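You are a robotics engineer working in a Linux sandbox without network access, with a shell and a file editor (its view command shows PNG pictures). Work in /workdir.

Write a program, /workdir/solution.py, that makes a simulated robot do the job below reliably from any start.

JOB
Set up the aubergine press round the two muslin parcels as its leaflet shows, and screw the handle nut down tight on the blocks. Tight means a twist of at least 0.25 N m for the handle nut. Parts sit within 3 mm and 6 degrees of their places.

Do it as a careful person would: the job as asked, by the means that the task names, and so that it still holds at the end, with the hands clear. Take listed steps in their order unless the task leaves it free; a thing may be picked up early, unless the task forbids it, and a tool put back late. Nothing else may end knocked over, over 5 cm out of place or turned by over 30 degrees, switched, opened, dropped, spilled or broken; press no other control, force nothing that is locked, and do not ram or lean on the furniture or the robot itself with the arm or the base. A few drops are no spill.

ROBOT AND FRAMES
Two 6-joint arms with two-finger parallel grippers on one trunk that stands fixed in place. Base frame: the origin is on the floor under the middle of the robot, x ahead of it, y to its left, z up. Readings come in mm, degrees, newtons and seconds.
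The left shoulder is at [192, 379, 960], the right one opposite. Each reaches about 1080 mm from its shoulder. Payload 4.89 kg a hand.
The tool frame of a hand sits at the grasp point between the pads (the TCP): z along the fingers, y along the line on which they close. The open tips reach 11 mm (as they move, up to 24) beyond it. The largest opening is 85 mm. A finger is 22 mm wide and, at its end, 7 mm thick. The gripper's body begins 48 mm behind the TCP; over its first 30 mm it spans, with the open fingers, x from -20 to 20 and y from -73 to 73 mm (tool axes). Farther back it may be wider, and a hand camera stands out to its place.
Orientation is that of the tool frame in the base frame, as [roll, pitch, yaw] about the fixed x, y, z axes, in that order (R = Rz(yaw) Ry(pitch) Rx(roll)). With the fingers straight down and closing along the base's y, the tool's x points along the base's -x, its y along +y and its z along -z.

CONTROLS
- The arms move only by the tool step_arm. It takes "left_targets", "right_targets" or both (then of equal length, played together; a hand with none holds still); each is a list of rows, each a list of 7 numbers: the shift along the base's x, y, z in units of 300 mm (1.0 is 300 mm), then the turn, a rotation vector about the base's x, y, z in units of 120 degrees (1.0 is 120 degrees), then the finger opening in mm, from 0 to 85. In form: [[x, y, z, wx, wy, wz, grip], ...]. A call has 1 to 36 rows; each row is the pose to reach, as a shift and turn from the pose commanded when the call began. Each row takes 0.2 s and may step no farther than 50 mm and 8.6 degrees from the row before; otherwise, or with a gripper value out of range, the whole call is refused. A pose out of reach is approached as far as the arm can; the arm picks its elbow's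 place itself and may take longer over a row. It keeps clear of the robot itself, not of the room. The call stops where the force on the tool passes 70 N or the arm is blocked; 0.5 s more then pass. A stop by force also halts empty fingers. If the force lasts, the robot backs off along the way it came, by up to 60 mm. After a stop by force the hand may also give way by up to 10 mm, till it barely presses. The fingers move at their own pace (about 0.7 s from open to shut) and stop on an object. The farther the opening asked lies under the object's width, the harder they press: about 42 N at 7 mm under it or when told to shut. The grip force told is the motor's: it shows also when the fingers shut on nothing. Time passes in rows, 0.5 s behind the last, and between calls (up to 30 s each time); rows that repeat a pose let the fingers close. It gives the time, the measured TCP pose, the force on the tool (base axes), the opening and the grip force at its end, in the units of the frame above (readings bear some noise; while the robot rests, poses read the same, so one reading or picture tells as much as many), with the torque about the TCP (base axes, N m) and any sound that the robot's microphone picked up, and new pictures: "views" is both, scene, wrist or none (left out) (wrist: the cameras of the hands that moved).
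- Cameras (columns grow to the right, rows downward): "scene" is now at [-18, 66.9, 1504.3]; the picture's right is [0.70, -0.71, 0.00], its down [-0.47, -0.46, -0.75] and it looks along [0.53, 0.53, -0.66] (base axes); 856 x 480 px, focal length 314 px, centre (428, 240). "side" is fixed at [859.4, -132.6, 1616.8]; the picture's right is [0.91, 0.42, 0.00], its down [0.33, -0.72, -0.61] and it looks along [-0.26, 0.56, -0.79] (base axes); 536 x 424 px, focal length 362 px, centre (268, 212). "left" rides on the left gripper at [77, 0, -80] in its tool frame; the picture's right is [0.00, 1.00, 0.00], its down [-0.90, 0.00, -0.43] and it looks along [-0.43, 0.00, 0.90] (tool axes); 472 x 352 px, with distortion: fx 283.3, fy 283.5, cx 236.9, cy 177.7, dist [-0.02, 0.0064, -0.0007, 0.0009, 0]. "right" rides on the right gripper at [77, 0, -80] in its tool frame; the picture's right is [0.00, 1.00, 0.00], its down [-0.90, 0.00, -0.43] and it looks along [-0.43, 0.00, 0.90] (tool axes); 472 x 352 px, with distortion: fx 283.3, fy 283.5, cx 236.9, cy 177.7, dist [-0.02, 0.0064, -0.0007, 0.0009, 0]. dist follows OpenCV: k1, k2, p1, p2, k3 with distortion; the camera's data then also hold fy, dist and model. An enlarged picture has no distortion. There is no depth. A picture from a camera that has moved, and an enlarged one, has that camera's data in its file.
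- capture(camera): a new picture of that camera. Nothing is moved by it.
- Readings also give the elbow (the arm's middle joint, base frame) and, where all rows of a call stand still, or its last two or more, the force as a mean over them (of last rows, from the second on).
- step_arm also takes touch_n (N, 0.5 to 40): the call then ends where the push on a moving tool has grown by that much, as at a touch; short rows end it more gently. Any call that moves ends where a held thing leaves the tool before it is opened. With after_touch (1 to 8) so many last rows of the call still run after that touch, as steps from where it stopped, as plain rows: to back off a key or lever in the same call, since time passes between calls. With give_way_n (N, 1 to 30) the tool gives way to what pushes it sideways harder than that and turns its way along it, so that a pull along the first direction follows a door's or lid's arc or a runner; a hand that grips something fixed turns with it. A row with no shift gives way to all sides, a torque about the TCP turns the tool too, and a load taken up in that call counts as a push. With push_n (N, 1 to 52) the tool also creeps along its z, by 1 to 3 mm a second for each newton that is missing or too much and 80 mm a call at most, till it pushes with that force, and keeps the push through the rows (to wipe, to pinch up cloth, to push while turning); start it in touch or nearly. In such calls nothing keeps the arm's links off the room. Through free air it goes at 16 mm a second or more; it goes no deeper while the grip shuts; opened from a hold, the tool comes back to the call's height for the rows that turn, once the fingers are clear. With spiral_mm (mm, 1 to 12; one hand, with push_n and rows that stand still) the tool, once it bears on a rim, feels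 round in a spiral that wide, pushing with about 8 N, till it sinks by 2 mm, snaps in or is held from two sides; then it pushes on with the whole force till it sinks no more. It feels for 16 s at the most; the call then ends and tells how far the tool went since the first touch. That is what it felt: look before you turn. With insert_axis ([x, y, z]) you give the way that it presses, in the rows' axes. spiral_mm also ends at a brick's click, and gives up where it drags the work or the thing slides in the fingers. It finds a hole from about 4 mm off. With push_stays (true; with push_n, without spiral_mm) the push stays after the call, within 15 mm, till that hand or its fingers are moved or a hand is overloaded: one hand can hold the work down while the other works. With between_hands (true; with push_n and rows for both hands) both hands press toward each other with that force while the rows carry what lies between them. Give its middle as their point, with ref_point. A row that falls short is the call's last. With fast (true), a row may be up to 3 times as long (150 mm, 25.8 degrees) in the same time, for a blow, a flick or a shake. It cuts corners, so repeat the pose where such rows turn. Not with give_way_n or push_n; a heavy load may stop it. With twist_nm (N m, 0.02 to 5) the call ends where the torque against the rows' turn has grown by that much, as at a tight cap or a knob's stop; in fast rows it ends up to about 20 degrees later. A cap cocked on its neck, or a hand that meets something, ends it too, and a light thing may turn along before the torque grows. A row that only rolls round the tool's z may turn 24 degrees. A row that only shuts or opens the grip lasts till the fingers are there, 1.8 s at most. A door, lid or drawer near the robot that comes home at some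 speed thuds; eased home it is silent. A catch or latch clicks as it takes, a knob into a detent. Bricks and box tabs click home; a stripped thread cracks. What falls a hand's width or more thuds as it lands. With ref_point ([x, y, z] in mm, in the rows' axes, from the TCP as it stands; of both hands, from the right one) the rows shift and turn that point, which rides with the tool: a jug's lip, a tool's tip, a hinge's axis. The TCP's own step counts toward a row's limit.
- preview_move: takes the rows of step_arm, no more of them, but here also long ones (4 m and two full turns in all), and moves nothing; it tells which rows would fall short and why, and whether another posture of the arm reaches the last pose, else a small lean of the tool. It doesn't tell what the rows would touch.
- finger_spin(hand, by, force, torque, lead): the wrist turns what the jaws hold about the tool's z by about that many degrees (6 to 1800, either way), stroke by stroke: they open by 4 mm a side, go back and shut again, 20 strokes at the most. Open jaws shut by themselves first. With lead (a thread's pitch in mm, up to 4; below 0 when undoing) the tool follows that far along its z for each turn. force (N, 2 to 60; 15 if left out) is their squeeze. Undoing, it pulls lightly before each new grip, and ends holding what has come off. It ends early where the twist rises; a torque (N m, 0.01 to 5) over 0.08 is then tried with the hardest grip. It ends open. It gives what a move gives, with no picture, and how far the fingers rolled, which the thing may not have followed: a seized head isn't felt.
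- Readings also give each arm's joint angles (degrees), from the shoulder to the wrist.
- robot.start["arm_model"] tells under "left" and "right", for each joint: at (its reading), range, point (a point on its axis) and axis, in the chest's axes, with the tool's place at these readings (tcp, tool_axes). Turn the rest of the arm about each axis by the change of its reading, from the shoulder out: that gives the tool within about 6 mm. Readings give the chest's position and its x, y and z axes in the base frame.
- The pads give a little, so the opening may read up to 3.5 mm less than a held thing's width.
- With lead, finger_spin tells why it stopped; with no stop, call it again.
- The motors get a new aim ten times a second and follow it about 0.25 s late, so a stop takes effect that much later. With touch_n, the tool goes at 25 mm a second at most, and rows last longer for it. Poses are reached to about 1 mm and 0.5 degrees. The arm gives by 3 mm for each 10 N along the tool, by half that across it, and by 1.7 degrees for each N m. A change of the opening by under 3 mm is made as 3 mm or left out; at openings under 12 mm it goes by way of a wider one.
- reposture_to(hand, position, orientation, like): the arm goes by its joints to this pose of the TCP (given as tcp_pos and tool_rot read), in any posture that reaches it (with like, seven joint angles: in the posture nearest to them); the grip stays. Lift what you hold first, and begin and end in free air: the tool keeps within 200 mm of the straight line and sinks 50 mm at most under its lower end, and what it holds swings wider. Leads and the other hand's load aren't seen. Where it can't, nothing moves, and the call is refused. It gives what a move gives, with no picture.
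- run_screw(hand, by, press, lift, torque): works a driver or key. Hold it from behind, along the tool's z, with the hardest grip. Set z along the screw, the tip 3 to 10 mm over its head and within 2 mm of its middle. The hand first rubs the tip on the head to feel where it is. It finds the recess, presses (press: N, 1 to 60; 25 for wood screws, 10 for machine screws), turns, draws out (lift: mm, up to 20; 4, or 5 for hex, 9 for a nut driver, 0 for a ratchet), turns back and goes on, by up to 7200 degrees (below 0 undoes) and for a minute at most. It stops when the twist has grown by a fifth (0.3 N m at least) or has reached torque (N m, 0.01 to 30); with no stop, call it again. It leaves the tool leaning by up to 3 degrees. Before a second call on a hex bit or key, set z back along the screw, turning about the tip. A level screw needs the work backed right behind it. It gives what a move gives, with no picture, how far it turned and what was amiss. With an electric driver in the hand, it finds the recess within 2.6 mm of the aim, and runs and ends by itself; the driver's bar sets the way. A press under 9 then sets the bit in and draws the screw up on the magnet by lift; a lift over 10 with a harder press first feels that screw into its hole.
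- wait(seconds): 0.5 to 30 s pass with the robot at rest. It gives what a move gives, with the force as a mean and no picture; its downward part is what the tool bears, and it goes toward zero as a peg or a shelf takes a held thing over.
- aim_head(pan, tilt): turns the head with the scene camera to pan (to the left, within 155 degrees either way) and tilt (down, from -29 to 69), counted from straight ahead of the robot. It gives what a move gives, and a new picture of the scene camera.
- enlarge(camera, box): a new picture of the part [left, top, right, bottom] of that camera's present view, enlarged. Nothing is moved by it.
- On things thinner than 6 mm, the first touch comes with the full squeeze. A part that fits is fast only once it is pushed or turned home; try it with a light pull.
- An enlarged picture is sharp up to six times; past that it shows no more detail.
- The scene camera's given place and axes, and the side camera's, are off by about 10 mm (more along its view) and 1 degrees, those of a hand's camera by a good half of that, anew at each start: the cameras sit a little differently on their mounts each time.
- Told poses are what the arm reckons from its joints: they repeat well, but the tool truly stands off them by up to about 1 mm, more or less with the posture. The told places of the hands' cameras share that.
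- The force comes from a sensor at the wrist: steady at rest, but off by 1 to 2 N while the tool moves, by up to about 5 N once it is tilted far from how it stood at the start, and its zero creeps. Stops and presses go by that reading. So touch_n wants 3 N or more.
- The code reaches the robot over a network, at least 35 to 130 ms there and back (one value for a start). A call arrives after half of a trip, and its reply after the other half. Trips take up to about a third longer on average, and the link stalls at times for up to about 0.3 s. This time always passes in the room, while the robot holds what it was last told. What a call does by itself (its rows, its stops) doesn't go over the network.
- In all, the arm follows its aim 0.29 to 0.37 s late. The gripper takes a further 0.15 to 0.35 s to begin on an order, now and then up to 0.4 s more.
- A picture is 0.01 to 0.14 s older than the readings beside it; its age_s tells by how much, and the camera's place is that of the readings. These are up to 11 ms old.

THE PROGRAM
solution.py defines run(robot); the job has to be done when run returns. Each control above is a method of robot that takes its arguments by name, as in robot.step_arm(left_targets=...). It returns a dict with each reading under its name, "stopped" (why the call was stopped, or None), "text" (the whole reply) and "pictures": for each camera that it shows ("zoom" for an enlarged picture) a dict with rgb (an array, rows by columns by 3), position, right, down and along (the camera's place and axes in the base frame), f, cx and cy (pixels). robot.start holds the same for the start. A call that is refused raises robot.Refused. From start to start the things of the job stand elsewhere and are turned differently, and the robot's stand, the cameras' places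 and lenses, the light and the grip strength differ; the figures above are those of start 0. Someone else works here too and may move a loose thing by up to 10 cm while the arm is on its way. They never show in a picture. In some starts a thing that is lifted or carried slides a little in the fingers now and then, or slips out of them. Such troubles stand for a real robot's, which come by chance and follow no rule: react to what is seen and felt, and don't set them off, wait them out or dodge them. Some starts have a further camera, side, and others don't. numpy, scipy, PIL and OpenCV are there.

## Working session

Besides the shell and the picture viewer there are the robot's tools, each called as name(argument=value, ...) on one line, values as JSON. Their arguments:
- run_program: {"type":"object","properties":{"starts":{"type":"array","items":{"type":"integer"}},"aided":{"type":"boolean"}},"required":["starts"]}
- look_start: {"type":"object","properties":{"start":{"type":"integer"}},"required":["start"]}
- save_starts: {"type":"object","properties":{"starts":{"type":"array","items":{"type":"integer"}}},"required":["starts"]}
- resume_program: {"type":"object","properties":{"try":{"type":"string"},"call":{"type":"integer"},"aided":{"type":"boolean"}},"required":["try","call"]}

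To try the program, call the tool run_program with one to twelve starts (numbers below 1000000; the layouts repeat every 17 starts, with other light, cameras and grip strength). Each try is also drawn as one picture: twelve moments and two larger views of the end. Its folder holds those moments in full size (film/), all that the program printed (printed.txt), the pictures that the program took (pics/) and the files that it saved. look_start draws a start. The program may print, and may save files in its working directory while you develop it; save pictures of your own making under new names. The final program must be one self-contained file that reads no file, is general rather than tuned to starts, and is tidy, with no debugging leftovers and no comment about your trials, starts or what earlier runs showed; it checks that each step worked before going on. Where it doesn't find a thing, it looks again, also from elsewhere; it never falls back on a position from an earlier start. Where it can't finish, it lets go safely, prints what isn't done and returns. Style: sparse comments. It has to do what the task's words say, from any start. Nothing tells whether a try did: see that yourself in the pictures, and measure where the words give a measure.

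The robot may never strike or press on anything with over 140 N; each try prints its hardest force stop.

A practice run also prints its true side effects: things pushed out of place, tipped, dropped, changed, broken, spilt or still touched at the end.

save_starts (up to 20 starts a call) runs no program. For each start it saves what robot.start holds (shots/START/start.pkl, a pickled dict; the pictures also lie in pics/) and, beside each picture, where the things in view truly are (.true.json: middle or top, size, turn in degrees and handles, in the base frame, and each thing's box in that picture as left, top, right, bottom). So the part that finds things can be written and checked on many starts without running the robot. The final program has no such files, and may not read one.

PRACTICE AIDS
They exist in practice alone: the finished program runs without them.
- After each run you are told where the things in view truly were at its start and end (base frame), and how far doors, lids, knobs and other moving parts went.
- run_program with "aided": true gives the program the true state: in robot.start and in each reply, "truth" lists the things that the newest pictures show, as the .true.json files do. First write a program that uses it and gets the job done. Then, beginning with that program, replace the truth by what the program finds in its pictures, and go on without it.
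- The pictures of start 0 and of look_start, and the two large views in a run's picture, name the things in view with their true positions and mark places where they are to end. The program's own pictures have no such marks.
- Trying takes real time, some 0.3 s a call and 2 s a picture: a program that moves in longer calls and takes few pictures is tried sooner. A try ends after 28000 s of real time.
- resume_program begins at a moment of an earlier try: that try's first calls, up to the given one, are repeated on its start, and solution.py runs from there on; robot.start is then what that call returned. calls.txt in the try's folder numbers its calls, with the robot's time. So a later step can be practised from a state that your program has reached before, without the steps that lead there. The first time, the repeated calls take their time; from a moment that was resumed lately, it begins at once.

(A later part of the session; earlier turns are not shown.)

```bash
cd /workdir; cat src/d_arm.py; cat src/e_grasps.py
```

```text
# ---------------------------------------------------------------- arms

UPPER_ARM, FOREARM, WRIST_SIDE, WRIST_LINK, HAND_LENGTH = 425.0, 392.0, 134.0, 100.0, 242.0
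Posture = namedtuple("Posture", "swing bend roll links")


def spin_and_tilt(pose):
    """Splits a tool's orientation into a spin about the vertical and a tilt from it."""
    axis = np.cross(-UP, pose[:3, 2])
    tilt = axis / max(norm(axis), 1e-9) * np.degrees(np.arctan2(norm(axis), -pose[2, 2]))
    return heading((turn(*-tilt) @ pose @ DOWN)[:, 0]), tilt


class Arm:
    def __init__(self, robot, name):
        self.robot, self.name = robot, name
        self.side = 1 if name == "left" else -1
        self.shoulder = np.add(robot.start["chest position"], robot.start["arm_model"][name]["point"][0])
        self.mount, self.cast, self.calibrated = np.eye(4), (-12, 10), False
        self.load, self.slid, self.offset = None, 0.0, np.zeros(3)
        self.blocked, self.neighbour = [], []
        self.read(robot.start)
        self.opening = min(85.0, self.width)

    def read(self, reply):
        self.pose = shift(*(self.offset + reply[self.name + "_tcp_pos"]))
        self.pose[:3, :3] = Rotation.from_euler("xyz", reply[self.name + "_tool_rot"], degrees=True).as_matrix()
        self.force = np.array(reply[self.name + "_force"])
        self.torque = np.array(reply[self.name + "_torque"])
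        self.width = reply[self.name + "_gripper_width"]
        self.squeeze = reply[self.name + "_gripper_force"]
        self.stopped = reply["stopped"]

    def posture(self, pose, bend=20.0):
        """The elbow-up posture for a tool pose, or None if it is out of reach."""
        along = pose[:3, 2]
        wrist = pose[:3, 3] - HAND_LENGTH * along
        out = wrist - self.shoulder
        if norm(out[:2]) < 330:
            return None
        swing = np.radians(heading(out)) + self.side * np.arcsin(WRIST_SIDE / norm(out[:2]))
        ahead, beside = np.array([np.cos(swing), np.sin(swing), 0]), np.array([-np.sin(swing), np.cos(swing), 0])
        link = np.cross(along, beside)
        link /= norm(link)
        far, high = (out - WRIST_LINK * link) @ ahead, (out - WRIST_LINK * link)[2]
        span = np.hypot(far, high)
        cosine = (span ** 2 - UPPER_ARM ** 2 - FOREARM ** 2) / (2 * UPPER_ARM * FOREARM)
        roll = np.degrees(np.arctan2(np.cross(pose[:3, 0], link) @ along, -link @ pose[:3, 0]))
        if not -0.85 < cosine < np.cos(np.radians(bend)) or abs(roll) > 185 - bend:
            return None
        rise = np.arctan2(high, far) + np.arccos((UPPER_ARM + FOREARM * cosine) / span)
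        elbow = self.shoulder + UPPER_ARM * (np.cos(rise) * ahead + np.sin(rise) * UP)
        joint = wrist - WRIST_LINK * link
        forearm = joint + self.side * 127 * beside
        links = [wrist, joint, (joint + forearm) / 2, forearm, *(forearm + t * (elbow - forearm) for t in (0.25, 0.5))]
        return Posture(np.degrees(swing), np.degrees(np.arccos(cosine)), roll, np.array(links))

    def between(self, a, b, length=45.0, angle=8.0):
        """Poses from a to b, turning the way that the wrist's range allows."""
        (spin_a, tilt_a), (spin_b, tilt_b) = spin_and_tilt(a), spin_and_tilt(b)
        spin = wrap(spin_b - spin_a)
        ends = [self.posture(pose, 5.0) for pose in (a, b)]
        if all(ends):
            rough = ends[1].swing - ends[1].roll - ends[0].swing + ends[0].roll
            spin = rough + wrap(spin - rough)
        count = max(1, int(np.ceil(max(norm((b - a)[:3, 3]) / length, (abs(spin) + norm(tilt_b - tilt_a)) / angle))))
        return [shift(*(a[:3, 3] + t * (b - a)[:3, 3])) @ turn(*(tilt_a + t * (tilt_b - tilt_a)))
                @ turn(z=spin_a + t * spin) @ DOWN for t in np.arange(1, count + 1) / count]

    def play(self, poses, opening=None, **options):
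        """Runs through the poses, a row each, until the end or a stop."""
        self.opening = self.opening if opening is None else float(np.clip(opening, 0, 85))
        poses = list(poses)
        while poses:
            rows = []
            for pose in poses[:36]:
                rotation = Rotation.from_matrix(pose[:3, :3] @ self.pose[:3, :3].T).as_rotvec(degrees=True)
                if rows and norm(rotation) > 170:
                    break
                rows.append([*(pose - self.pose)[:3, 3] / 300, *rotation / 120, self.opening])
            self.read(self.robot.step_arm(**{self.name + "_targets": rows}, **options))
            if self.stopped or norm((poses[len(rows) - 1] - self.pose)[:3, 3]) > 25:
                return False
            del poses[:len(rows)]
        return True

    def move(self, *targets, opening=None, length=45.0, rest=1, **options):
        poses = [self.pose]
        for target in targets:
            poses += self.between(poses[-1], target, length)
        return self.play(poses[1:] + poses[-1:] * rest, opening, **options)

    def lower(self, target, straight, slow=5.0, touch=6.0, way=UP):
        """Goes to the target, in a straight line from that height and slowly at the end; stops at a touch."""
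        height = min(straight, self.pose[2, 3] - target[2, 3])
        above, near = (shift(*way * h) @ target for h in (height, min(slow, height)))
        self.play(self.between(self.pose, above, 5.0, 2.0) + [above] + self.between(above, near, 5.0)
                  + self.between(near, target, 1.8) + [target], touch_n=touch)

    def feel_in(self):
        """Searches in a spiral for the seat of what the hand holds."""
        rows = [[0] * 6 + [self.opening]] * 2
        self.read(self.robot.step_arm(**{self.name + "_targets": rows}, push_n=8, spiral_mm=3, insert_axis=[0, 0, -1]))

    def rise(self, height):
        self.move(raised(self.pose, min(height, 15)), raised(self.pose, height), length=18)

    def roll(self, angle, step=22.5, **options):
        """Turns the tool about its own axis; clockwise is positive for a hand that points down."""
        count = int(np.ceil(abs(angle) / step))
        rows = [[0, 0, 0, *self.pose[:3, 2] * angle * (k + 1) / count / 120, self.opening] for k in range(count)]
        self.read(self.robot.step_arm(**{self.name + "_targets": rows}, **options))
        return not self.stopped

    def grip(self, opening):
        self.play([self.pose] * 3, opening)

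    @property
    def held(self):
        return Body(self.load.shape, self.pose @ self.load.pose)

    @property
    def bulk(self):
        """The hand and what it holds, as obstacles for the other one."""
        return [Body(gripper(round(self.width)), self.pose)] + ([self.held] if self.load else [])

    @property
    def gripping(self):
        return self.squeeze > 5 and self.width > self.opening + (2 if self.opening else 0.8)

    def look(self, points=None):
        """A view from the hand's camera, enlarged to fit the points."""
        if points is None:
            picture = self.robot.capture(camera=self.name)["pictures"][self.name]
        else:
            local = apply(inv(self.pose @ CAMERA @ self.mount), points)
            pixels = local[:, :2] / np.maximum(local[:, 2:], 1) * HAND_FOCAL + HAND_PICTURE / 2
            low, high = np.clip(pixels.min(0) - 12, 0, HAND_PICTURE), np.clip(pixels.max(0) + 12, 0, HAND_PICTURE)
            half = HAND_PICTURE / 2 * np.clip(((high - low) / HAND_PICTURE).max(), 0.22, 0.98)
            middle = np.clip((low + high) / 2, half, HAND_PICTURE - half)
            picture = self.robot.enlarge(camera=self.name, box=np.r_[middle - half, middle + half].tolist())["pictures"]["zoom"]
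        view = View(picture, self.mount, self.width, self.cast)
        self.offset += (view.tool - self.pose)[:3, 3]
        self.pose = view.tool
        return view

    def clearance(self, pose, obstacles, opening=None, limit=30.0):
        """The free space round the hand, the wrist and the forearm; negative where they would hit or fall short."""
        posture = self.posture(pose, 12.0)
        if posture is None:
            return -100.0
        hand = Body(gripper(round(self.opening if opening is None else opening)), pose)
        gaps = [limit, apply(pose, hand.shape.corners)[:, 2].min() + 3 - TABLE, posture.links[:, 2].min() - 70 - TABLE]
        for body in [*obstacles, *self.neighbour]:
            gaps += [hand.gap(body, limit), body.distance(posture.links).min() - 70]
        return min(gaps)

    def viewpoints(self, target, distance, obstacles, aim=(0, 0)):
        """All free tool poses that have the target at that distance, aim degrees off the picture's middle."""
        poses = []
        for yaw, pitch in product(range(0, 360, 20), (-40, -25, -10, 5, 20, 35)):
            attitude = turn(z=yaw) @ turn(y=pitch) @ DOWN
            sight = apply(attitude @ CAMERA @ turn(*aim), (0, 0, distance))
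            pose = shift(*(target - sight)) @ attitude
            high = apply(pose, gripper(85).corners)[:, 2].min() > TABLE + 135
            if high and self.posture(pose, 28.0) and self.clearance(pose, obstacles, 85) >= 25:
                poses.append(pose)
        return [pose for pose in poses if all(norm((pose - spot)[:3, 3]) > 90 for spot in self.blocked)]

    def route(self, target, obstacles):
        """Waypoints of a free way to the target: straight, or up, across and down, or else by a random search."""
        def room(pose, sags=(0, 16)):
            gap = self.clearance(pose, obstacles, limit=16.0)
            for sag in sags if self.load else ():
                load = Body(self.load.shape, raised(pose @ self.load.pose, -sag))
                gap = min([gap, load.heights[0] - TABLE - 20] + [load.gap(body, 16.0) for body in obstacles])
            return gap

        def needed(pose):
            return min([15.0] + [slack + 0.1 * norm((pose - end)[:3, 3]) for end, slack in ends])

        def free(*stops):
            return all(room(p) >= needed(p) for a, b in zip(stops, stops[1:]) for p in self.between(a, b, 15.0, 6.0))

        if room(target, (0,)) < -1:
            raise Trouble(f"the {self.name} arm has no room at its goal")
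        ends = [(end, room(end) - 3) for end in (self.pose, target)]
        top = max(self.pose[2, 3], target[2, 3])
        for height in (None, top, top + 35, top + 70, top + 110, top + 160):
            way = [] if height is None else [raised(p, height - p[2, 3]) for p in (self.pose, target)]
            if free(self.pose, *way, target):
                return [*way, target]
        trees, random = ([[self.pose]], [[target]]), np.random.default_rng(0)
        for k in range(600):
            own, other = trees[k % 2], trees[1 - k % 2]
            way = own[random.integers(len(own))]
            turning = self.between(way[-1], other[0][0])
            pose = (turning[random.integers(len(turning))] if random.random() < 0.5 else way[-1]).copy()
            pose[:3, 3] = way[-1][:3, 3] + random.uniform((-90, -80, 0), (60, 80, 70)) * random.choice((0.4, 1))
            if free(way[-1], pose):
                own.append([*way, pose])
                rest = min(other, key=lambda w: norm((w[-1] - pose)[:3, 3]))
                if free(pose, rest[-1]):
                    way = (own[-1] + rest[::-1])[::1 - 2 * (k % 2)]
                    for i in range(len(way) - 2, 0, -1):
                        if free(way[i - 1], way[i + 1]):
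                            del way[i]
                    return way[1:]
        raise Trouble(f"the {self.name} arm has no free way")

    def travel(self, target, obstacles, opening=None):
        self.move(*self.route(target, obstacles), opening=opening, rest=2)
        if self.stopped or norm((self.pose - target)[:3, 3]) > 6:
            self.blocked.append(target)
            raise Trouble(f"the {self.name} arm didn't arrive ({self.stopped})")


# ---------------------------------------------------------------- parts and grasps

Grasp = namedtuple("Grasp", "pose width cost")
Plan = namedtuple("Plan", "cost arm body start grasp opening goal")
Step = namedtuple("Step", "shape places")
Entry = namedtuple("Entry", "outward hover straight drop sag")
Part = namedtuple("Part", "count sure entry grasps clamps rests flips")


def pinches(tips, yaw, tilt, width, cost=0.0):
    """Both ways round to have the fingertips at a point of a part, closing along its y turned by yaw."""
    pose = shift(*tips) @ turn(z=yaw) @ turn(y=tilt) @ DOWN @ shift(z=-tip_reach(width))
    return [Grasp(pose @ turn(z=roll), width, cost + abs(tilt) / 10) for roll in (0, 180)]


def grasps_for(shape):
    """A positive tilt leans the hand toward the x that goes with the closing direction."""
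    grasps = []
    for side in (-1, 1):
        if shape is STAVE:
            for tilt in (0, 10, 20, 30, 38)[side < 0:]:
                slant = side * np.radians(tilt)
                grasps += pinches((-17 * np.tan(slant), 0, 76.5 + 6 * np.sin(abs(slant))), 0, side * tilt, 12)
                grasps += pinches((-13 * np.tan(slant), 0, 84), 0, side * tilt, 12, 3)
            for height, tilt in product((72, 50), (45, 60)):
                grasps += pinches((-3 * side, 0, height), 0, side * tilt, 12, 3)
            for tilt in (0, 15)[side < 0:]:
                grasps += pinches((0, -side * tilt / 5, 76), 90, side * tilt, 32, 4)
            for height, tilt in product((76, 62, 45), (30, 40, 50, 60)):
                back = 11 * np.cos(np.radians(tilt)) - 5
                grasps += pinches((0, side * back, height), 90, side * tilt, 32, 4 + abs(height - 62) / 20)
        elif shape is PARCEL:
            for offset, tilt in ((19, 12), (18, 20), (16, 30)):
                grasps += pinches((side * offset, 25, 25), 0, side * tilt, 34.5)
                grasps += pinches((side * (offset + 1), 25, 37), 0, side * tilt, 34.5, 3)
        elif shape is HOOP:
            for yaw in range(0, 180, 15):
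                grasps += pinches(apply(turn(z=yaw), (0, side * 59, 11)), yaw, 0, 16)
            for yaw, tilt in product(range(0, 180, 30), (-40, -20, 20, 40)):
                grasps += pinches(apply(turn(z=yaw), (0, side * 59, 9 + abs(tilt) / 10)), yaw, tilt, 17, 3)
        elif shape is BOARD:
            for tilt in (0, 7, 14)[side < 0:]:
                grasps += pinches((0, 24.6, 22.5 + tilt / 10), 90, side * tilt, 12.4, tilt / 5)
            for tilt in (0, 15, 30):
                grasps += pinches((side * 17, 24.6, 13 + tilt / 6), 0, side * tilt, 12, 5)
        elif shape is BLOCK:
            for tilt in (0, 10, -10, 20, -20):
                grasps += pinches((side * 4, 0, 14), 0, tilt, 72)
            for tilt in (35, 45, 55):
                grasps += pinches((side, 0, 13), 0, side * tilt, 72)
            for tilt in (0, 12, 24, -12, 45):
                grasps += pinches((0, side * 21, 14), 90, side * tilt, 20, 2)
        elif shape is PAN:
            for yaw in range(0, 180, 20):
                grasps += pinches(apply(turn(z=yaw), (-7 * side, 0, 127)), yaw, side * 45, 12)
        else:
            for tilt in (0, 8, 20)[side < 0:]:
                grasps += pinches((0, 0, 13 + tilt / 5), 0, side * tilt, 29.5, tilt / 4)
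    return grasps


def clamps_for(shape):
    """Where a fallen part can be pinched from any side: a point, the closing direction and the width there."""
    x, y, z = np.eye(3)
    spokes = np.c_[arc(1, 12), np.zeros(12)]
    if shape is STAVE:
        return [(h * z, axis, width) for h in (-2.5, 14, 32, 50, 68, 86, 102.5) for axis, width in ((x, 32), (y, 12))]
    if shape is PARCEL:
        return [((a, 24, 26), z, 53) for a in (-20, 0, 20)] + [((a, 25.4, 16), y, 34.5) for a in (-10, 0, 10)]
    if shape is HOOP:
        return [clamp for out in spokes for clamp in
                ((65.5 * out + 5 * z, out, 3), (59 * out + 14 * z, out, 16), (64 * out + 9.5 * z, z, 19))]
    if shape is BOARD:
        return [((0, 26.6, 4.7), y, 38), ((0, 24.6, 17), x, 64), ((0, 24.6, 13), z, 26)] + [
            clamp for side in (-1, 1) for clamp in (((17 * side, 24.6, 17), y, 12), ((31 * side, 24.6, 13), z, 26))]
    if shape is BLOCK:
        return [(12 * z, y, 72)] + [((0, a, 12), axis, width) for a in (-24, 0, 24) for axis, width in ((x, 20), (z, 24))]
    return [(1.5 * z, out, 56) for out in spokes[:6]] + [(20 * z, y, 29.5)] + [
        ((side * a, 0, 26), (0, *out[:2]), width) for out in spokes[:6] for side in (-1, 1) for a, width in ((28, 10), (48, 15))]


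def part(shape, count, sure, entry, falls=(), flip=None):
    """What the job needs to know of a kind of part: falls turn it onto its other sides, flip onto itself."""
    centred = shift(*-shape.middle)
    rests = [raised(fall @ centred, -Body(shape, fall @ centred).heights[0]) for fall in falls]
    flips = [] if flip is None else [inv(centred) @ flip @ centred]
    return shape, Part(count, sure, Entry(*entry), grasps_for(shape), clamps_for(shape),
                       [np.eye(4), *rests], [np.eye(4), *flips])


KIT = dict([part(PARCEL, 2, 0.42, (25, 46, 36, 0, 6)),
            part(STAVE, 8, 0.3, (12, 52, 44, 0, 9), (turn(x=90), turn(y=90)), turn(y=180)),
            part(HOOP, 1, 0.36, (0, 58, 54, 5, 3)),
            part(BOARD, 2, 0.3, (8, 50, 44, 0, 5)),
            part(BLOCK, 2, 0.45, (8, 34, 28, 0, 2.4), (turn(y=90),), turn(y=180)),
            part(NUT, 1, 0.22, (0, 44, 38, 0, 6)),
            part(PAN, 1, 1, (0, 0, 0, 0, 0))])
ROUND = (HOOP, NUT)
NUT_START, NUT_SEAT = 134.6, 123.5
HUB_GRASP = min(KIT[NUT].grasps, key=lambda grasp: grasp.cost)
RELEASE, PASS_BACK = 5.5, 75


def leaflet_steps():
    """Each step's shape with its equally good places in the pan's frame."""
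    def turns(pose, step):
        return [pose @ turn(z=yaw) for yaw in range(0, 360, step)]
    steps = [Step(PARCEL, [turn(z=yaw) @ shift(0, 1.6, PLATFORM)]) for yaw in (0, 180)]
    steps += [Step(STAVE, turns(turn(z=yaw) @ at(SLOT_RADIUS, 0, SLOT_FLOOR, 90), 180)) for yaw in range(0, 360, 45)]
    steps += [Step(HOOP, turns(shift(z=96.5), 15))]
    steps += [Step(BOARD, [at(0, 0, 77.5, yaw)]) for yaw in (0, 180)]
    steps += [Step(BLOCK, turns(shift(x, 0, 99.5), 180)) for x in (-SEAT_OFFSET, SEAT_OFFSET)]
    return steps + [Step(NUT, turns(shift(z=NUT_START), 15))]


STEPS = leaflet_steps()


def misfit(body, goals):
    """How far a body's middle is off the nearest of the goals, and by what angle."""
    errors = [(body.middle - apply(goal, body.shape.middle), norm(untwist(inv(goal) @ body.pose)[3:])) for goal in goals]
    offset, angle = min(errors, key=lambda error: error[1])
    return offset, lean(body.pose) if body.shape in ROUND else angle


def disorder(body, goals):
    """Over 1 where a part sits too far off its place, or nearly so."""
    offset, angle = misfit(body, goals)
    return max(norm(offset[:2]) / 2.6, abs(offset[2]) / 3, angle / 5)


def strain(arm, pose, rise):
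    """A cost for a pose near the arm's limits; infinite if it, or the pose above it, is out of reach."""
    low = pose[2, 2] < -0.45 and arm.posture(pose, 16.0)
    high = low and arm.posture(raised(pose, rise), 16.0)
    if not high:
        return np.inf
    return max(0, 40 - min(low.bend, high.bend)) / 8 + max(0, abs(low.roll) - 110) / 40


def strains(arms, shape, poses):
    """The cost of holding a part at each pose, by each arm, with each grasp."""
    return np.array([[[strain(arm, pose @ grasp.pose, 60) + grasp.cost / 2 for grasp in KIT[shape].grasps]
                      for arm in arms] for pose in poses])


def twins(body):
    return [body.pose @ flip for flip in KIT[body.shape].flips]


def upright(body):
    return max(pose[2, 2] for pose in twins(body)) > 0.98


def patch(pose):
    """A name for the place of a tool's fingertips."""
    return tuple(apply(pose, (0, 0, 20)) // 25)


def penalty(shunned, pose):
    """The cost of a grasp at a place where others have failed."""
    failures = shunned[patch(pose)]
    return 1.5 * failures if failures < 3 else np.inf


def bite(body, pose, width):
    """How much of a part lies between a tool's pads."""
    points = [(x, 0, tip_reach(width) - z) for x in range(-10, 11, 2) for z in range(30)]
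    return (body.distance(apply(pose, points)) < 0).sum()


def way_up(pose):
    """The steepest way out between a tool's pads, for a rise of one mm."""
    closing = pose[:3, 1]
    return (UP - closing[2] * closing) / (1 - closing[2] ** 2)


def approach(body, pose, width):
    """The pose from which a tool comes down on a part."""
    rise = 22 + body.heights[1] - apply(pose, gripper(round(width)).corners)[:, 2].min()
    return shift(*way_up(pose) * rise) @ pose


def best_plan(arms, body, goals, obstacles, shunned):
    """The cheapest way for one arm to take a part and set it at one of the goals, or None."""
    starts, grasps, best = twins(body), KIT[body.shape].grasps, None

    @lru_cache(maxsize=None)
    def taking(start, arm, k):
        pose, width = starts[start] @ grasps[k].pose, grasps[k].width
        free = all(arm.clearance(p, obstacles, width, 1.0) > 0 for p in (pose, approach(body, pose, width)))
        for play in (16, 12, 7, 4) if free else ():
            opening = min(85, width + play)
            room = arm.clearance(pose, obstacles, opening, 6.0)
            if room > min(2, play - 3.5):
                return room + play, opening
        return -np.inf, None

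    costs = strains(arms, body.shape, starts)[:, None] + strains(arms, body.shape, goals)
    for index in np.argsort(costs, axis=None):
        start, goal, arm, k = np.unravel_index(index, costs.shape)
        cost, arm, grasp = costs.flat[index], arms[arm], grasps[k]
        if cost >= (best.cost if best else np.inf):
            break
        room, opening = taking(start, arm, k)
        cost += (22 - room) / 4 + shunned[arm, id(grasp)] + penalty(shunned, starts[start] @ grasp.pose)
        if cost < (best.cost if best else np.inf):
            room = arm.clearance(goals[goal] @ grasp.pose, obstacles, min(85, grasp.width + RELEASE - 1), 6.0)
            if room >= 0 and (best is None or cost + (6 - room) / 4 < best.cost):
                best = Plan(cost + (6 - room) / 4, arm, body, starts[start], grasp, opening, goals[goal])
    return best


def relay_plan(arms, body, stops, goals, obstacles, shunned):
    """A plan that stands a part at one of the stops so that it can go on to a goal from there, or None."""
    if not stops or not best_plan(arms, body, twins(body), obstacles, shunned):
        return None
    costs = strains(arms, body.shape, stops)
    there, onward = (strains(arms, body.shape, poses).min(0) + costs for poses in (twins(body), goals))
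    costs = there.min((1, 2)) + onward.min((1, 2))
    found = []
    for k in np.argsort(costs)[:80]:
        if costs[k] >= min([cost for cost, _ in found], default=np.inf) - 1:
            break
        first = best_plan(arms, body, [stops[k]], obstacles, shunned)
        second = first and best_plan(arms, Body(body.shape, stops[k]), goals, obstacles, Counter())
        if second:
            found.append((first.cost + second.cost, first))
    return min(found, key=lambda option: option[0])[1] if found else None


def rescues(arms, body, obstacles, shunned):
    """Plans without a goal that take a fallen part from any side, the cheapest first."""
    options = []
    for (point, axis, width), tilt, depth in product(KIT[body.shape].clamps, range(-54, 55, 18), (12, 6, 1, -1.5, -3)):
        closing = body.pose[:3, :3] @ axis
        pose = (at(*apply(body.pose, point), heading(closing) - 90) @ turn(x=np.degrees(np.arcsin(np.clip(closing[2], -1, 1))))
                @ turn(y=tilt) @ DOWN @ shift(z=depth - tip_reach(width)))
        if abs(closing[2]) < 0.75 and bite(body, pose, width) >= 12:
            cost = lean(pose) / 25 - depth / 4 + norm(point - body.shape.middle) / 15 + penalty(shunned, pose)
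            options += [(cost + strain(arm, rolled, 60), arm, rolled, width) for arm in arms for rolled in (pose, pose @ turn(z=180))]
    for cost, arm, pose, width in sorted((option for option in options if option[0] < np.inf), key=lambda option: option[0]):
        way = [shift(*way_up(pose) * height) @ pose for height in (0, 10, 22, 45)] + [approach(body, pose, width)]
        for opening in (width + 15, width + 7) if arm.clearance(pose, obstacles, width, 2.0) > 1 else ():
            if all(arm.clearance(stage, [body, *obstacles], opening, 3.0) > 2 for stage in way):
                yield Plan(cost, arm, body, body.pose, Grasp(inv(body.pose) @ pose, width, 0), opening, None)
                break


def slides(body, obstacles):
    """The level moves that a part is free to make: in any direction, and along a tray's racks up to its rim."""
    def free(move):
        moved = Body(body.shape, shift(*move) @ body.pose)
        return all(moved.gap(other, 6) > least for other, least in limits)

    limits = [(other, min(body.gap(other), 0 if other.shape in TRAYS else 6) - 1.5) for other in obstacles]
    ways = [*arc(1, 16), *(side * other.pose[:2, 0] for other in obstacles if other.shape is TRAYS[0] for side in (-1, 1))]
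    for way in ways:
        run = next((length - 2 for length in range(2, 162, 2) if not free(way * length)), 160)
        yield from (way * length for length in {45, 90, run} if 3 < length <= min(run, 158))


def drags(arms, body, moves, obstacles):
    """For each move in turn, arms and poses that have the shut fingertips on a part's top; the best first."""
    def top(point):
        column = point + np.outer(np.arange(110), UP)
        return column[np.flatnonzero(body.distance(column) < 0).max()]

    core = apply(body.pose, body.shape.core)
    tops = [top(core[np.argmin(norm(core[:, :2] - spot, axis=1))])
            for spot in body.middle[:2] + np.vstack([(0, 0), arc(0.55 * body.shape.radius, 6)])]
    hands = []
    for yaw, tilt, roll in product(range(0, 360, 20), (5, 20, 32, 44, 55), range(0, 360, 90)):
        attitude = turn(z=yaw) @ turn(y=tilt) @ turn(z=roll) @ DOWN
        corners = apply(attitude, gripper(0).corners)
        hands.append(shift(*-corners[corners[:, 2] < corners[:, 2].min() + 0.1].mean(0)) @ attitude)
    touches = [(arm, shift(*point) @ hand, point - body.middle) for arm, point, hand in product(arms, tops, hands)]
    touches = [(strain(arm, pose, 40) + lean(pose) / 20, arm, pose, lever) for arm, pose, lever in touches]
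    touches = [touch for touch in touches if touch[0] < np.inf and touch[1].clearance(touch[2], obstacles, 0, 3.0) > 2]
    for move in moves:
        way = np.r_[move, 0] / norm(move)
        for _, arm, pose, _ in sorted(touches, key=lambda t: t[0] + abs(np.cross(way, t[3])[2]) / 8 - way @ t[3] / 20):
            if all(arm.clearance(shift(*move * share) @ pose, obstacles, 0, 3.0) > 2 for share in (1, 0.66, 0.33)):
                yield arm, pose, move


def can_pass(shape, giving, taking):
    """Whether a part can go from one grasp to another, with each hand coming and going along its fingers."""
    part = Body(shape, np.eye(4))
    return -0.55 < giving.pose[:3, 2] @ taking.pose[:3, 2] < 0.5 and all(
        Body(gripper(round(min(85, moving.width + play))), moving.pose @ shift(z=-back)).gap(other, 6.0) > room
        for back in (0, 15, 35) for moving, still, play in ((taking, giving, 13), (giving, taking, 8))
        for other, room in ((Body(gripper(round(still.width)), still.pose), 4), (part, 1.5)))


def meeting(shape, hands, spots, obstacles):
    """A part's pose at one of the spots at which both arms reach it with their grasps, or None."""
    left, right = (grasp.pose[:3, 2] for arm, grasp in sorted(hands, key=lambda hand: -hand[0].side))
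    across, up = (right - left) / norm(right - left), -(left + right) / norm(left + right)
    attitude = np.eye(4)
    attitude[:3, :3] = np.cross(across, up), across, up
    poses = [at(*spot, yaw) @ attitude @ shift(*-shape.middle) for spot in spots for yaw in (0, 25, -25)]
    costs = [sum(strain(arm, pose @ grasp.pose, 0) for arm, grasp in hands) + pose[2, 3] / 100 for pose in poses]
    for k in np.argsort(costs)[:np.isfinite(costs).sum()]:
        if min(map(Body(shape, poses[k]).gap, obstacles)) > 29 and all(
                arm.clearance(poses[k] @ grasp.pose @ shift(z=-back), obstacles, grasp.width) > 20
                for arm, grasp in hands for back in (0, PASS_BACK)):
            return poses[k]
    return None


def passing_plans(arms, body, goals, spots, obstacles, shunned):
    """One arm's plan to take a fallen part and the other's to take it over and set it at a goal, or None."""
    shape, grasps = body.shape, KIT[body.shape].grasps
    if len(arms) < 2 or not goals:
        return None
    costs = strains(arms, shape, goals)

    @lru_cache(maxsize=None)
    def goal_for(arm, k):
        opening = min(85, grasps[k].width + RELEASE)
        return next((goals[j] for j in np.argsort(costs[:, arm, k]) if costs[j, arm, k] < 6
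                     and arms[arm].clearance(goals[j] @ grasps[k].pose, obstacles, opening, 6.0) >= 0), None)

    for first in islice(rescues(arms, body, obstacles, shunned), 80):
        other = 1 - arms.index(first.arm)
        for k in np.argsort(costs[:, other].min(0)):
            taker, grasp, goal = arms[other], grasps[k], goal_for(other, k)
            firm = not (shape is BOARD and grasp.pose[0, 1] ** 2 > 0.5)
            if firm and goal is not None and can_pass(shape, first.grasp, grasp):
                pose = meeting(shape, [(first.arm, first.grasp), (taker, grasp)], spots, obstacles)
                if pose is not None:
                    return first, Plan(0, taker, body, pose, grasp, min(85, grasp.width + 13), goal)
    return None
```

```bash
cd /workdir; ls runs/040_start53/ck* | tr '\n' ' '; echo; cat dev/lg.sh; cat dev/hook_s10.py; grep -n "=== ck\|TROUBLE\|rescue\|plan " runs/040_start53/log.txt | head -60
```

```text
runs/040_start53/ck0000.pkl runs/040_start53/ck0027.pkl runs/040_start53/ck0041.pkl runs/040_start53/ck0055.pkl runs/040_start53/ck0067.pkl runs/040_start53/ck0085.pkl runs/040_start53/ck0097.pkl runs/040_start53/ck0115.pkl runs/040_start53/ck0127.pkl runs/040_start53/ck0145.pkl runs/040_start53/ck0157.pkl runs/040_start53/ck0169.pkl runs/040_start53/ck0179.pkl runs/040_start53/ck0191.pkl runs/040_start53/ck0201.pkl runs/040_start53/ck0213.pkl runs/040_start53/ck0224.pkl runs/040_start53/ck0236.pkl runs/040_start53/ck0248.pkl runs/040_start53/ck0260.pkl runs/040_start53/ck0268.pkl runs/040_start53/ck0280.pkl runs/040_start53/ck0292.pkl runs/040_start53/ck0304.pkl runs/040_start53/ck0315.pkl runs/040_start53/ck0327.pkl runs/040_start53/ck0339.pkl runs/040_start53/ck0351.pkl runs/040_start53/ck0360.pkl runs/040_start53/ck0372.pkl runs/040_start53/ck0384.pkl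 runs/040_start53/ck0396.pkl runs/040_start53/ck0404.pkl runs/040_start53/ck0416.pkl runs/040_start53/ck0426.pkl runs/040_start53/ck0438.pkl runs/040_start53/ck0450.pkl runs/040_start53/ck0462.pkl runs/040_start53/ck0470.pkl runs/040_start53/ck0482.pkl runs/040_start53/ck0490.pkl runs/040_start53/ck0502.pkl runs/040_start53/ck0514.pkl runs/040_start53/ck0526.pkl runs/040_start53/ck0538.pkl runs/040_start53/ck0550.pkl runs/040_start53/ck0561.pkl runs/040_start53/ck0573.pkl runs/040_start53/ck0582.pkl runs/040_start53/ck0594.pkl runs/040_start53/ck0605.pkl 
#!/bin/bash
# lg.sh RUN [from] [to] [extra pattern]
awk -v a=${2:-0} -v b=${3:-99999} '$1>=a && $1<=b' /workdir/runs/$1/log.txt | grep -E "TROUBLE|DROP|draw|SLID|examine|gone|WRONG|review|RELAY|JUDGE${4:+|$4}" | sed -E 's/ lean / L/g; s/\.[0-9]([,|])/\1/g; s/ +/ /g' | cut -c1-150
STOP=10
1:   0    0s === ck 0
4:  27   66s === ck 0
24:  41   98s === ck 0
25:  41   98s plan 0 parcel(906.6,-264.6,771.0|-95.5 lean 0.0) right 12.00 34.50 50.50 2.12 direct
38:  55  139s === ck 1
39:  55  139s plan 1 parcel(895.9,-380.7,771.0|-95.2 lean 0.0) right 12.00 34.50 50.50 2.12 direct
47:  63  156s TROUBLE the right arm didn't arrive (stopped in row 21 (right hand): the held thing left the tool; the commanded pose is now the measured one)
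48:  67  161s === ck 1
55:  85  206s === ck 1
56:  85  206s plan 1 parcel(808.3,-157.6,769.1|2.9 lean 47.2) right 35.00 81.30 85 12.50 RELAY [ 893.85 -286.64]
61:  92  231s TROUBLE the parcel isn't where it was
62:  97  237s === ck 1
69: 115  282s === ck 1
70: 115  282s plan 1 parcel(812.7,-158.4,768.5|-1.4 lean 49.7) right 35.00 81.30 85 15.00 RELAY [ 870.47 -380.68]
75: 122  307s TROUBLE the parcel isn't where it was
76: 127  313s === ck 1
83: 145  359s === ck 1
84: 145  359s rescue parcel(809.4,-159.9,768.5|-179.1 lean 53.8) -0.59 right 36.20 51.50 66.50
93: 157  397s === ck 1
97: 169  433s === ck 1
98: 169  433s plan 1 parcel(902.5,-264.9,764.0|-0.6 lean 87.6) right 55.00 81.30 85 14.55 RELAY [ 883.17 -402.68]
103: 174  451s TROUBLE the parcel isn't where it was
104: 179  457s === ck 1
108: 191  492s === ck 1
109: 191  492s plan 1 parcel(918.8,-264.8,765.0|178.9 lean 88.8) right 45.00 81.30 85 14.50 RELAY [ 883.17 -402.68]
114: 196  510s TROUBLE the parcel isn't where it was
115: 201  516s === ck 1
119: 213  554s === ck 1
120: 213  554s plan 1 parcel(919.1,-265.5,763.7|179.0 lean 86.1) right 45.00 81.30 85 15.10 RELAY [ 883.17 -402.68]
125: 219  577s TROUBLE the parcel isn't where it was
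126: 224  584s === ck 1
130: 236  623s === ck 1
131: 236  623s rescue parcel(929.7,-266.8,766.0|-0.6 lean 83.5) -0.11 right 19.11 51.50 66.50
140: 248  660s === ck 1
144: 260  700s === ck 1
145: 260  700s plan 1 parcel(895.0,-382.3,763.6|90.5 lean 86.5) right 45.00 81.30 85 14.70 RELAY [ 883.17 -402.68]
147: 263  717s TROUBLE the parcel isn't where it was
148: 268  723s === ck 1
152: 280  760s === ck 1
153: 280  760s rescue parcel(894.6,-382.2,764.0|-89.5 lean 87.3) -0.05 right 2.68 51.50 66.50
162: 292  794s === ck 1
166: 304  830s === ck 1
167: 304  830s rescue parcel(907.6,-262.1,764.4|-179.6 lean 89.0) -0.02 right 0.96 51.50 66.50
174: 311  854s TROUBLE the parcel slipped out
175: 315  859s === ck 1
179: 327  895s === ck 1
180: 327  895s rescue parcel(881.6,-277.9,764.5|-132.1 lean 84.5) -0.10 right 5.49 51.50 66.50
186: 334  920s TROUBLE the parcel isn't where it was
187: 339  927s === ck 1
191: 351  964s === ck 1
192: 351  964s plan 1 parcel(883.1,-277.0,759.7|46.6 lean 86.7) right 45.00 81.30 85 16.97 RELAY [ 883.17 -402.68]
194: 355  984s TROUBLE the parcel isn't where it was
195: 360  991s === ck 1
199: 372 1028s === ck 1
200: 372 1028s rescue parcel(881.3,-277.6,764.2|-132.9 lean 87.4) -0.04 right 2.58 51.50 66.50
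209: 384 1063s === ck 1
213: 396 1101s === ck 1
214: 396 1101s rescue parcel(896.3,-381.5,763.4|-90.0 lean 86.3) -0.06 right 3.67 51.50 66.50
216: 399 1116s TROUBLE the parcel isn't where it was
217: 404 1122s === ck 1
```

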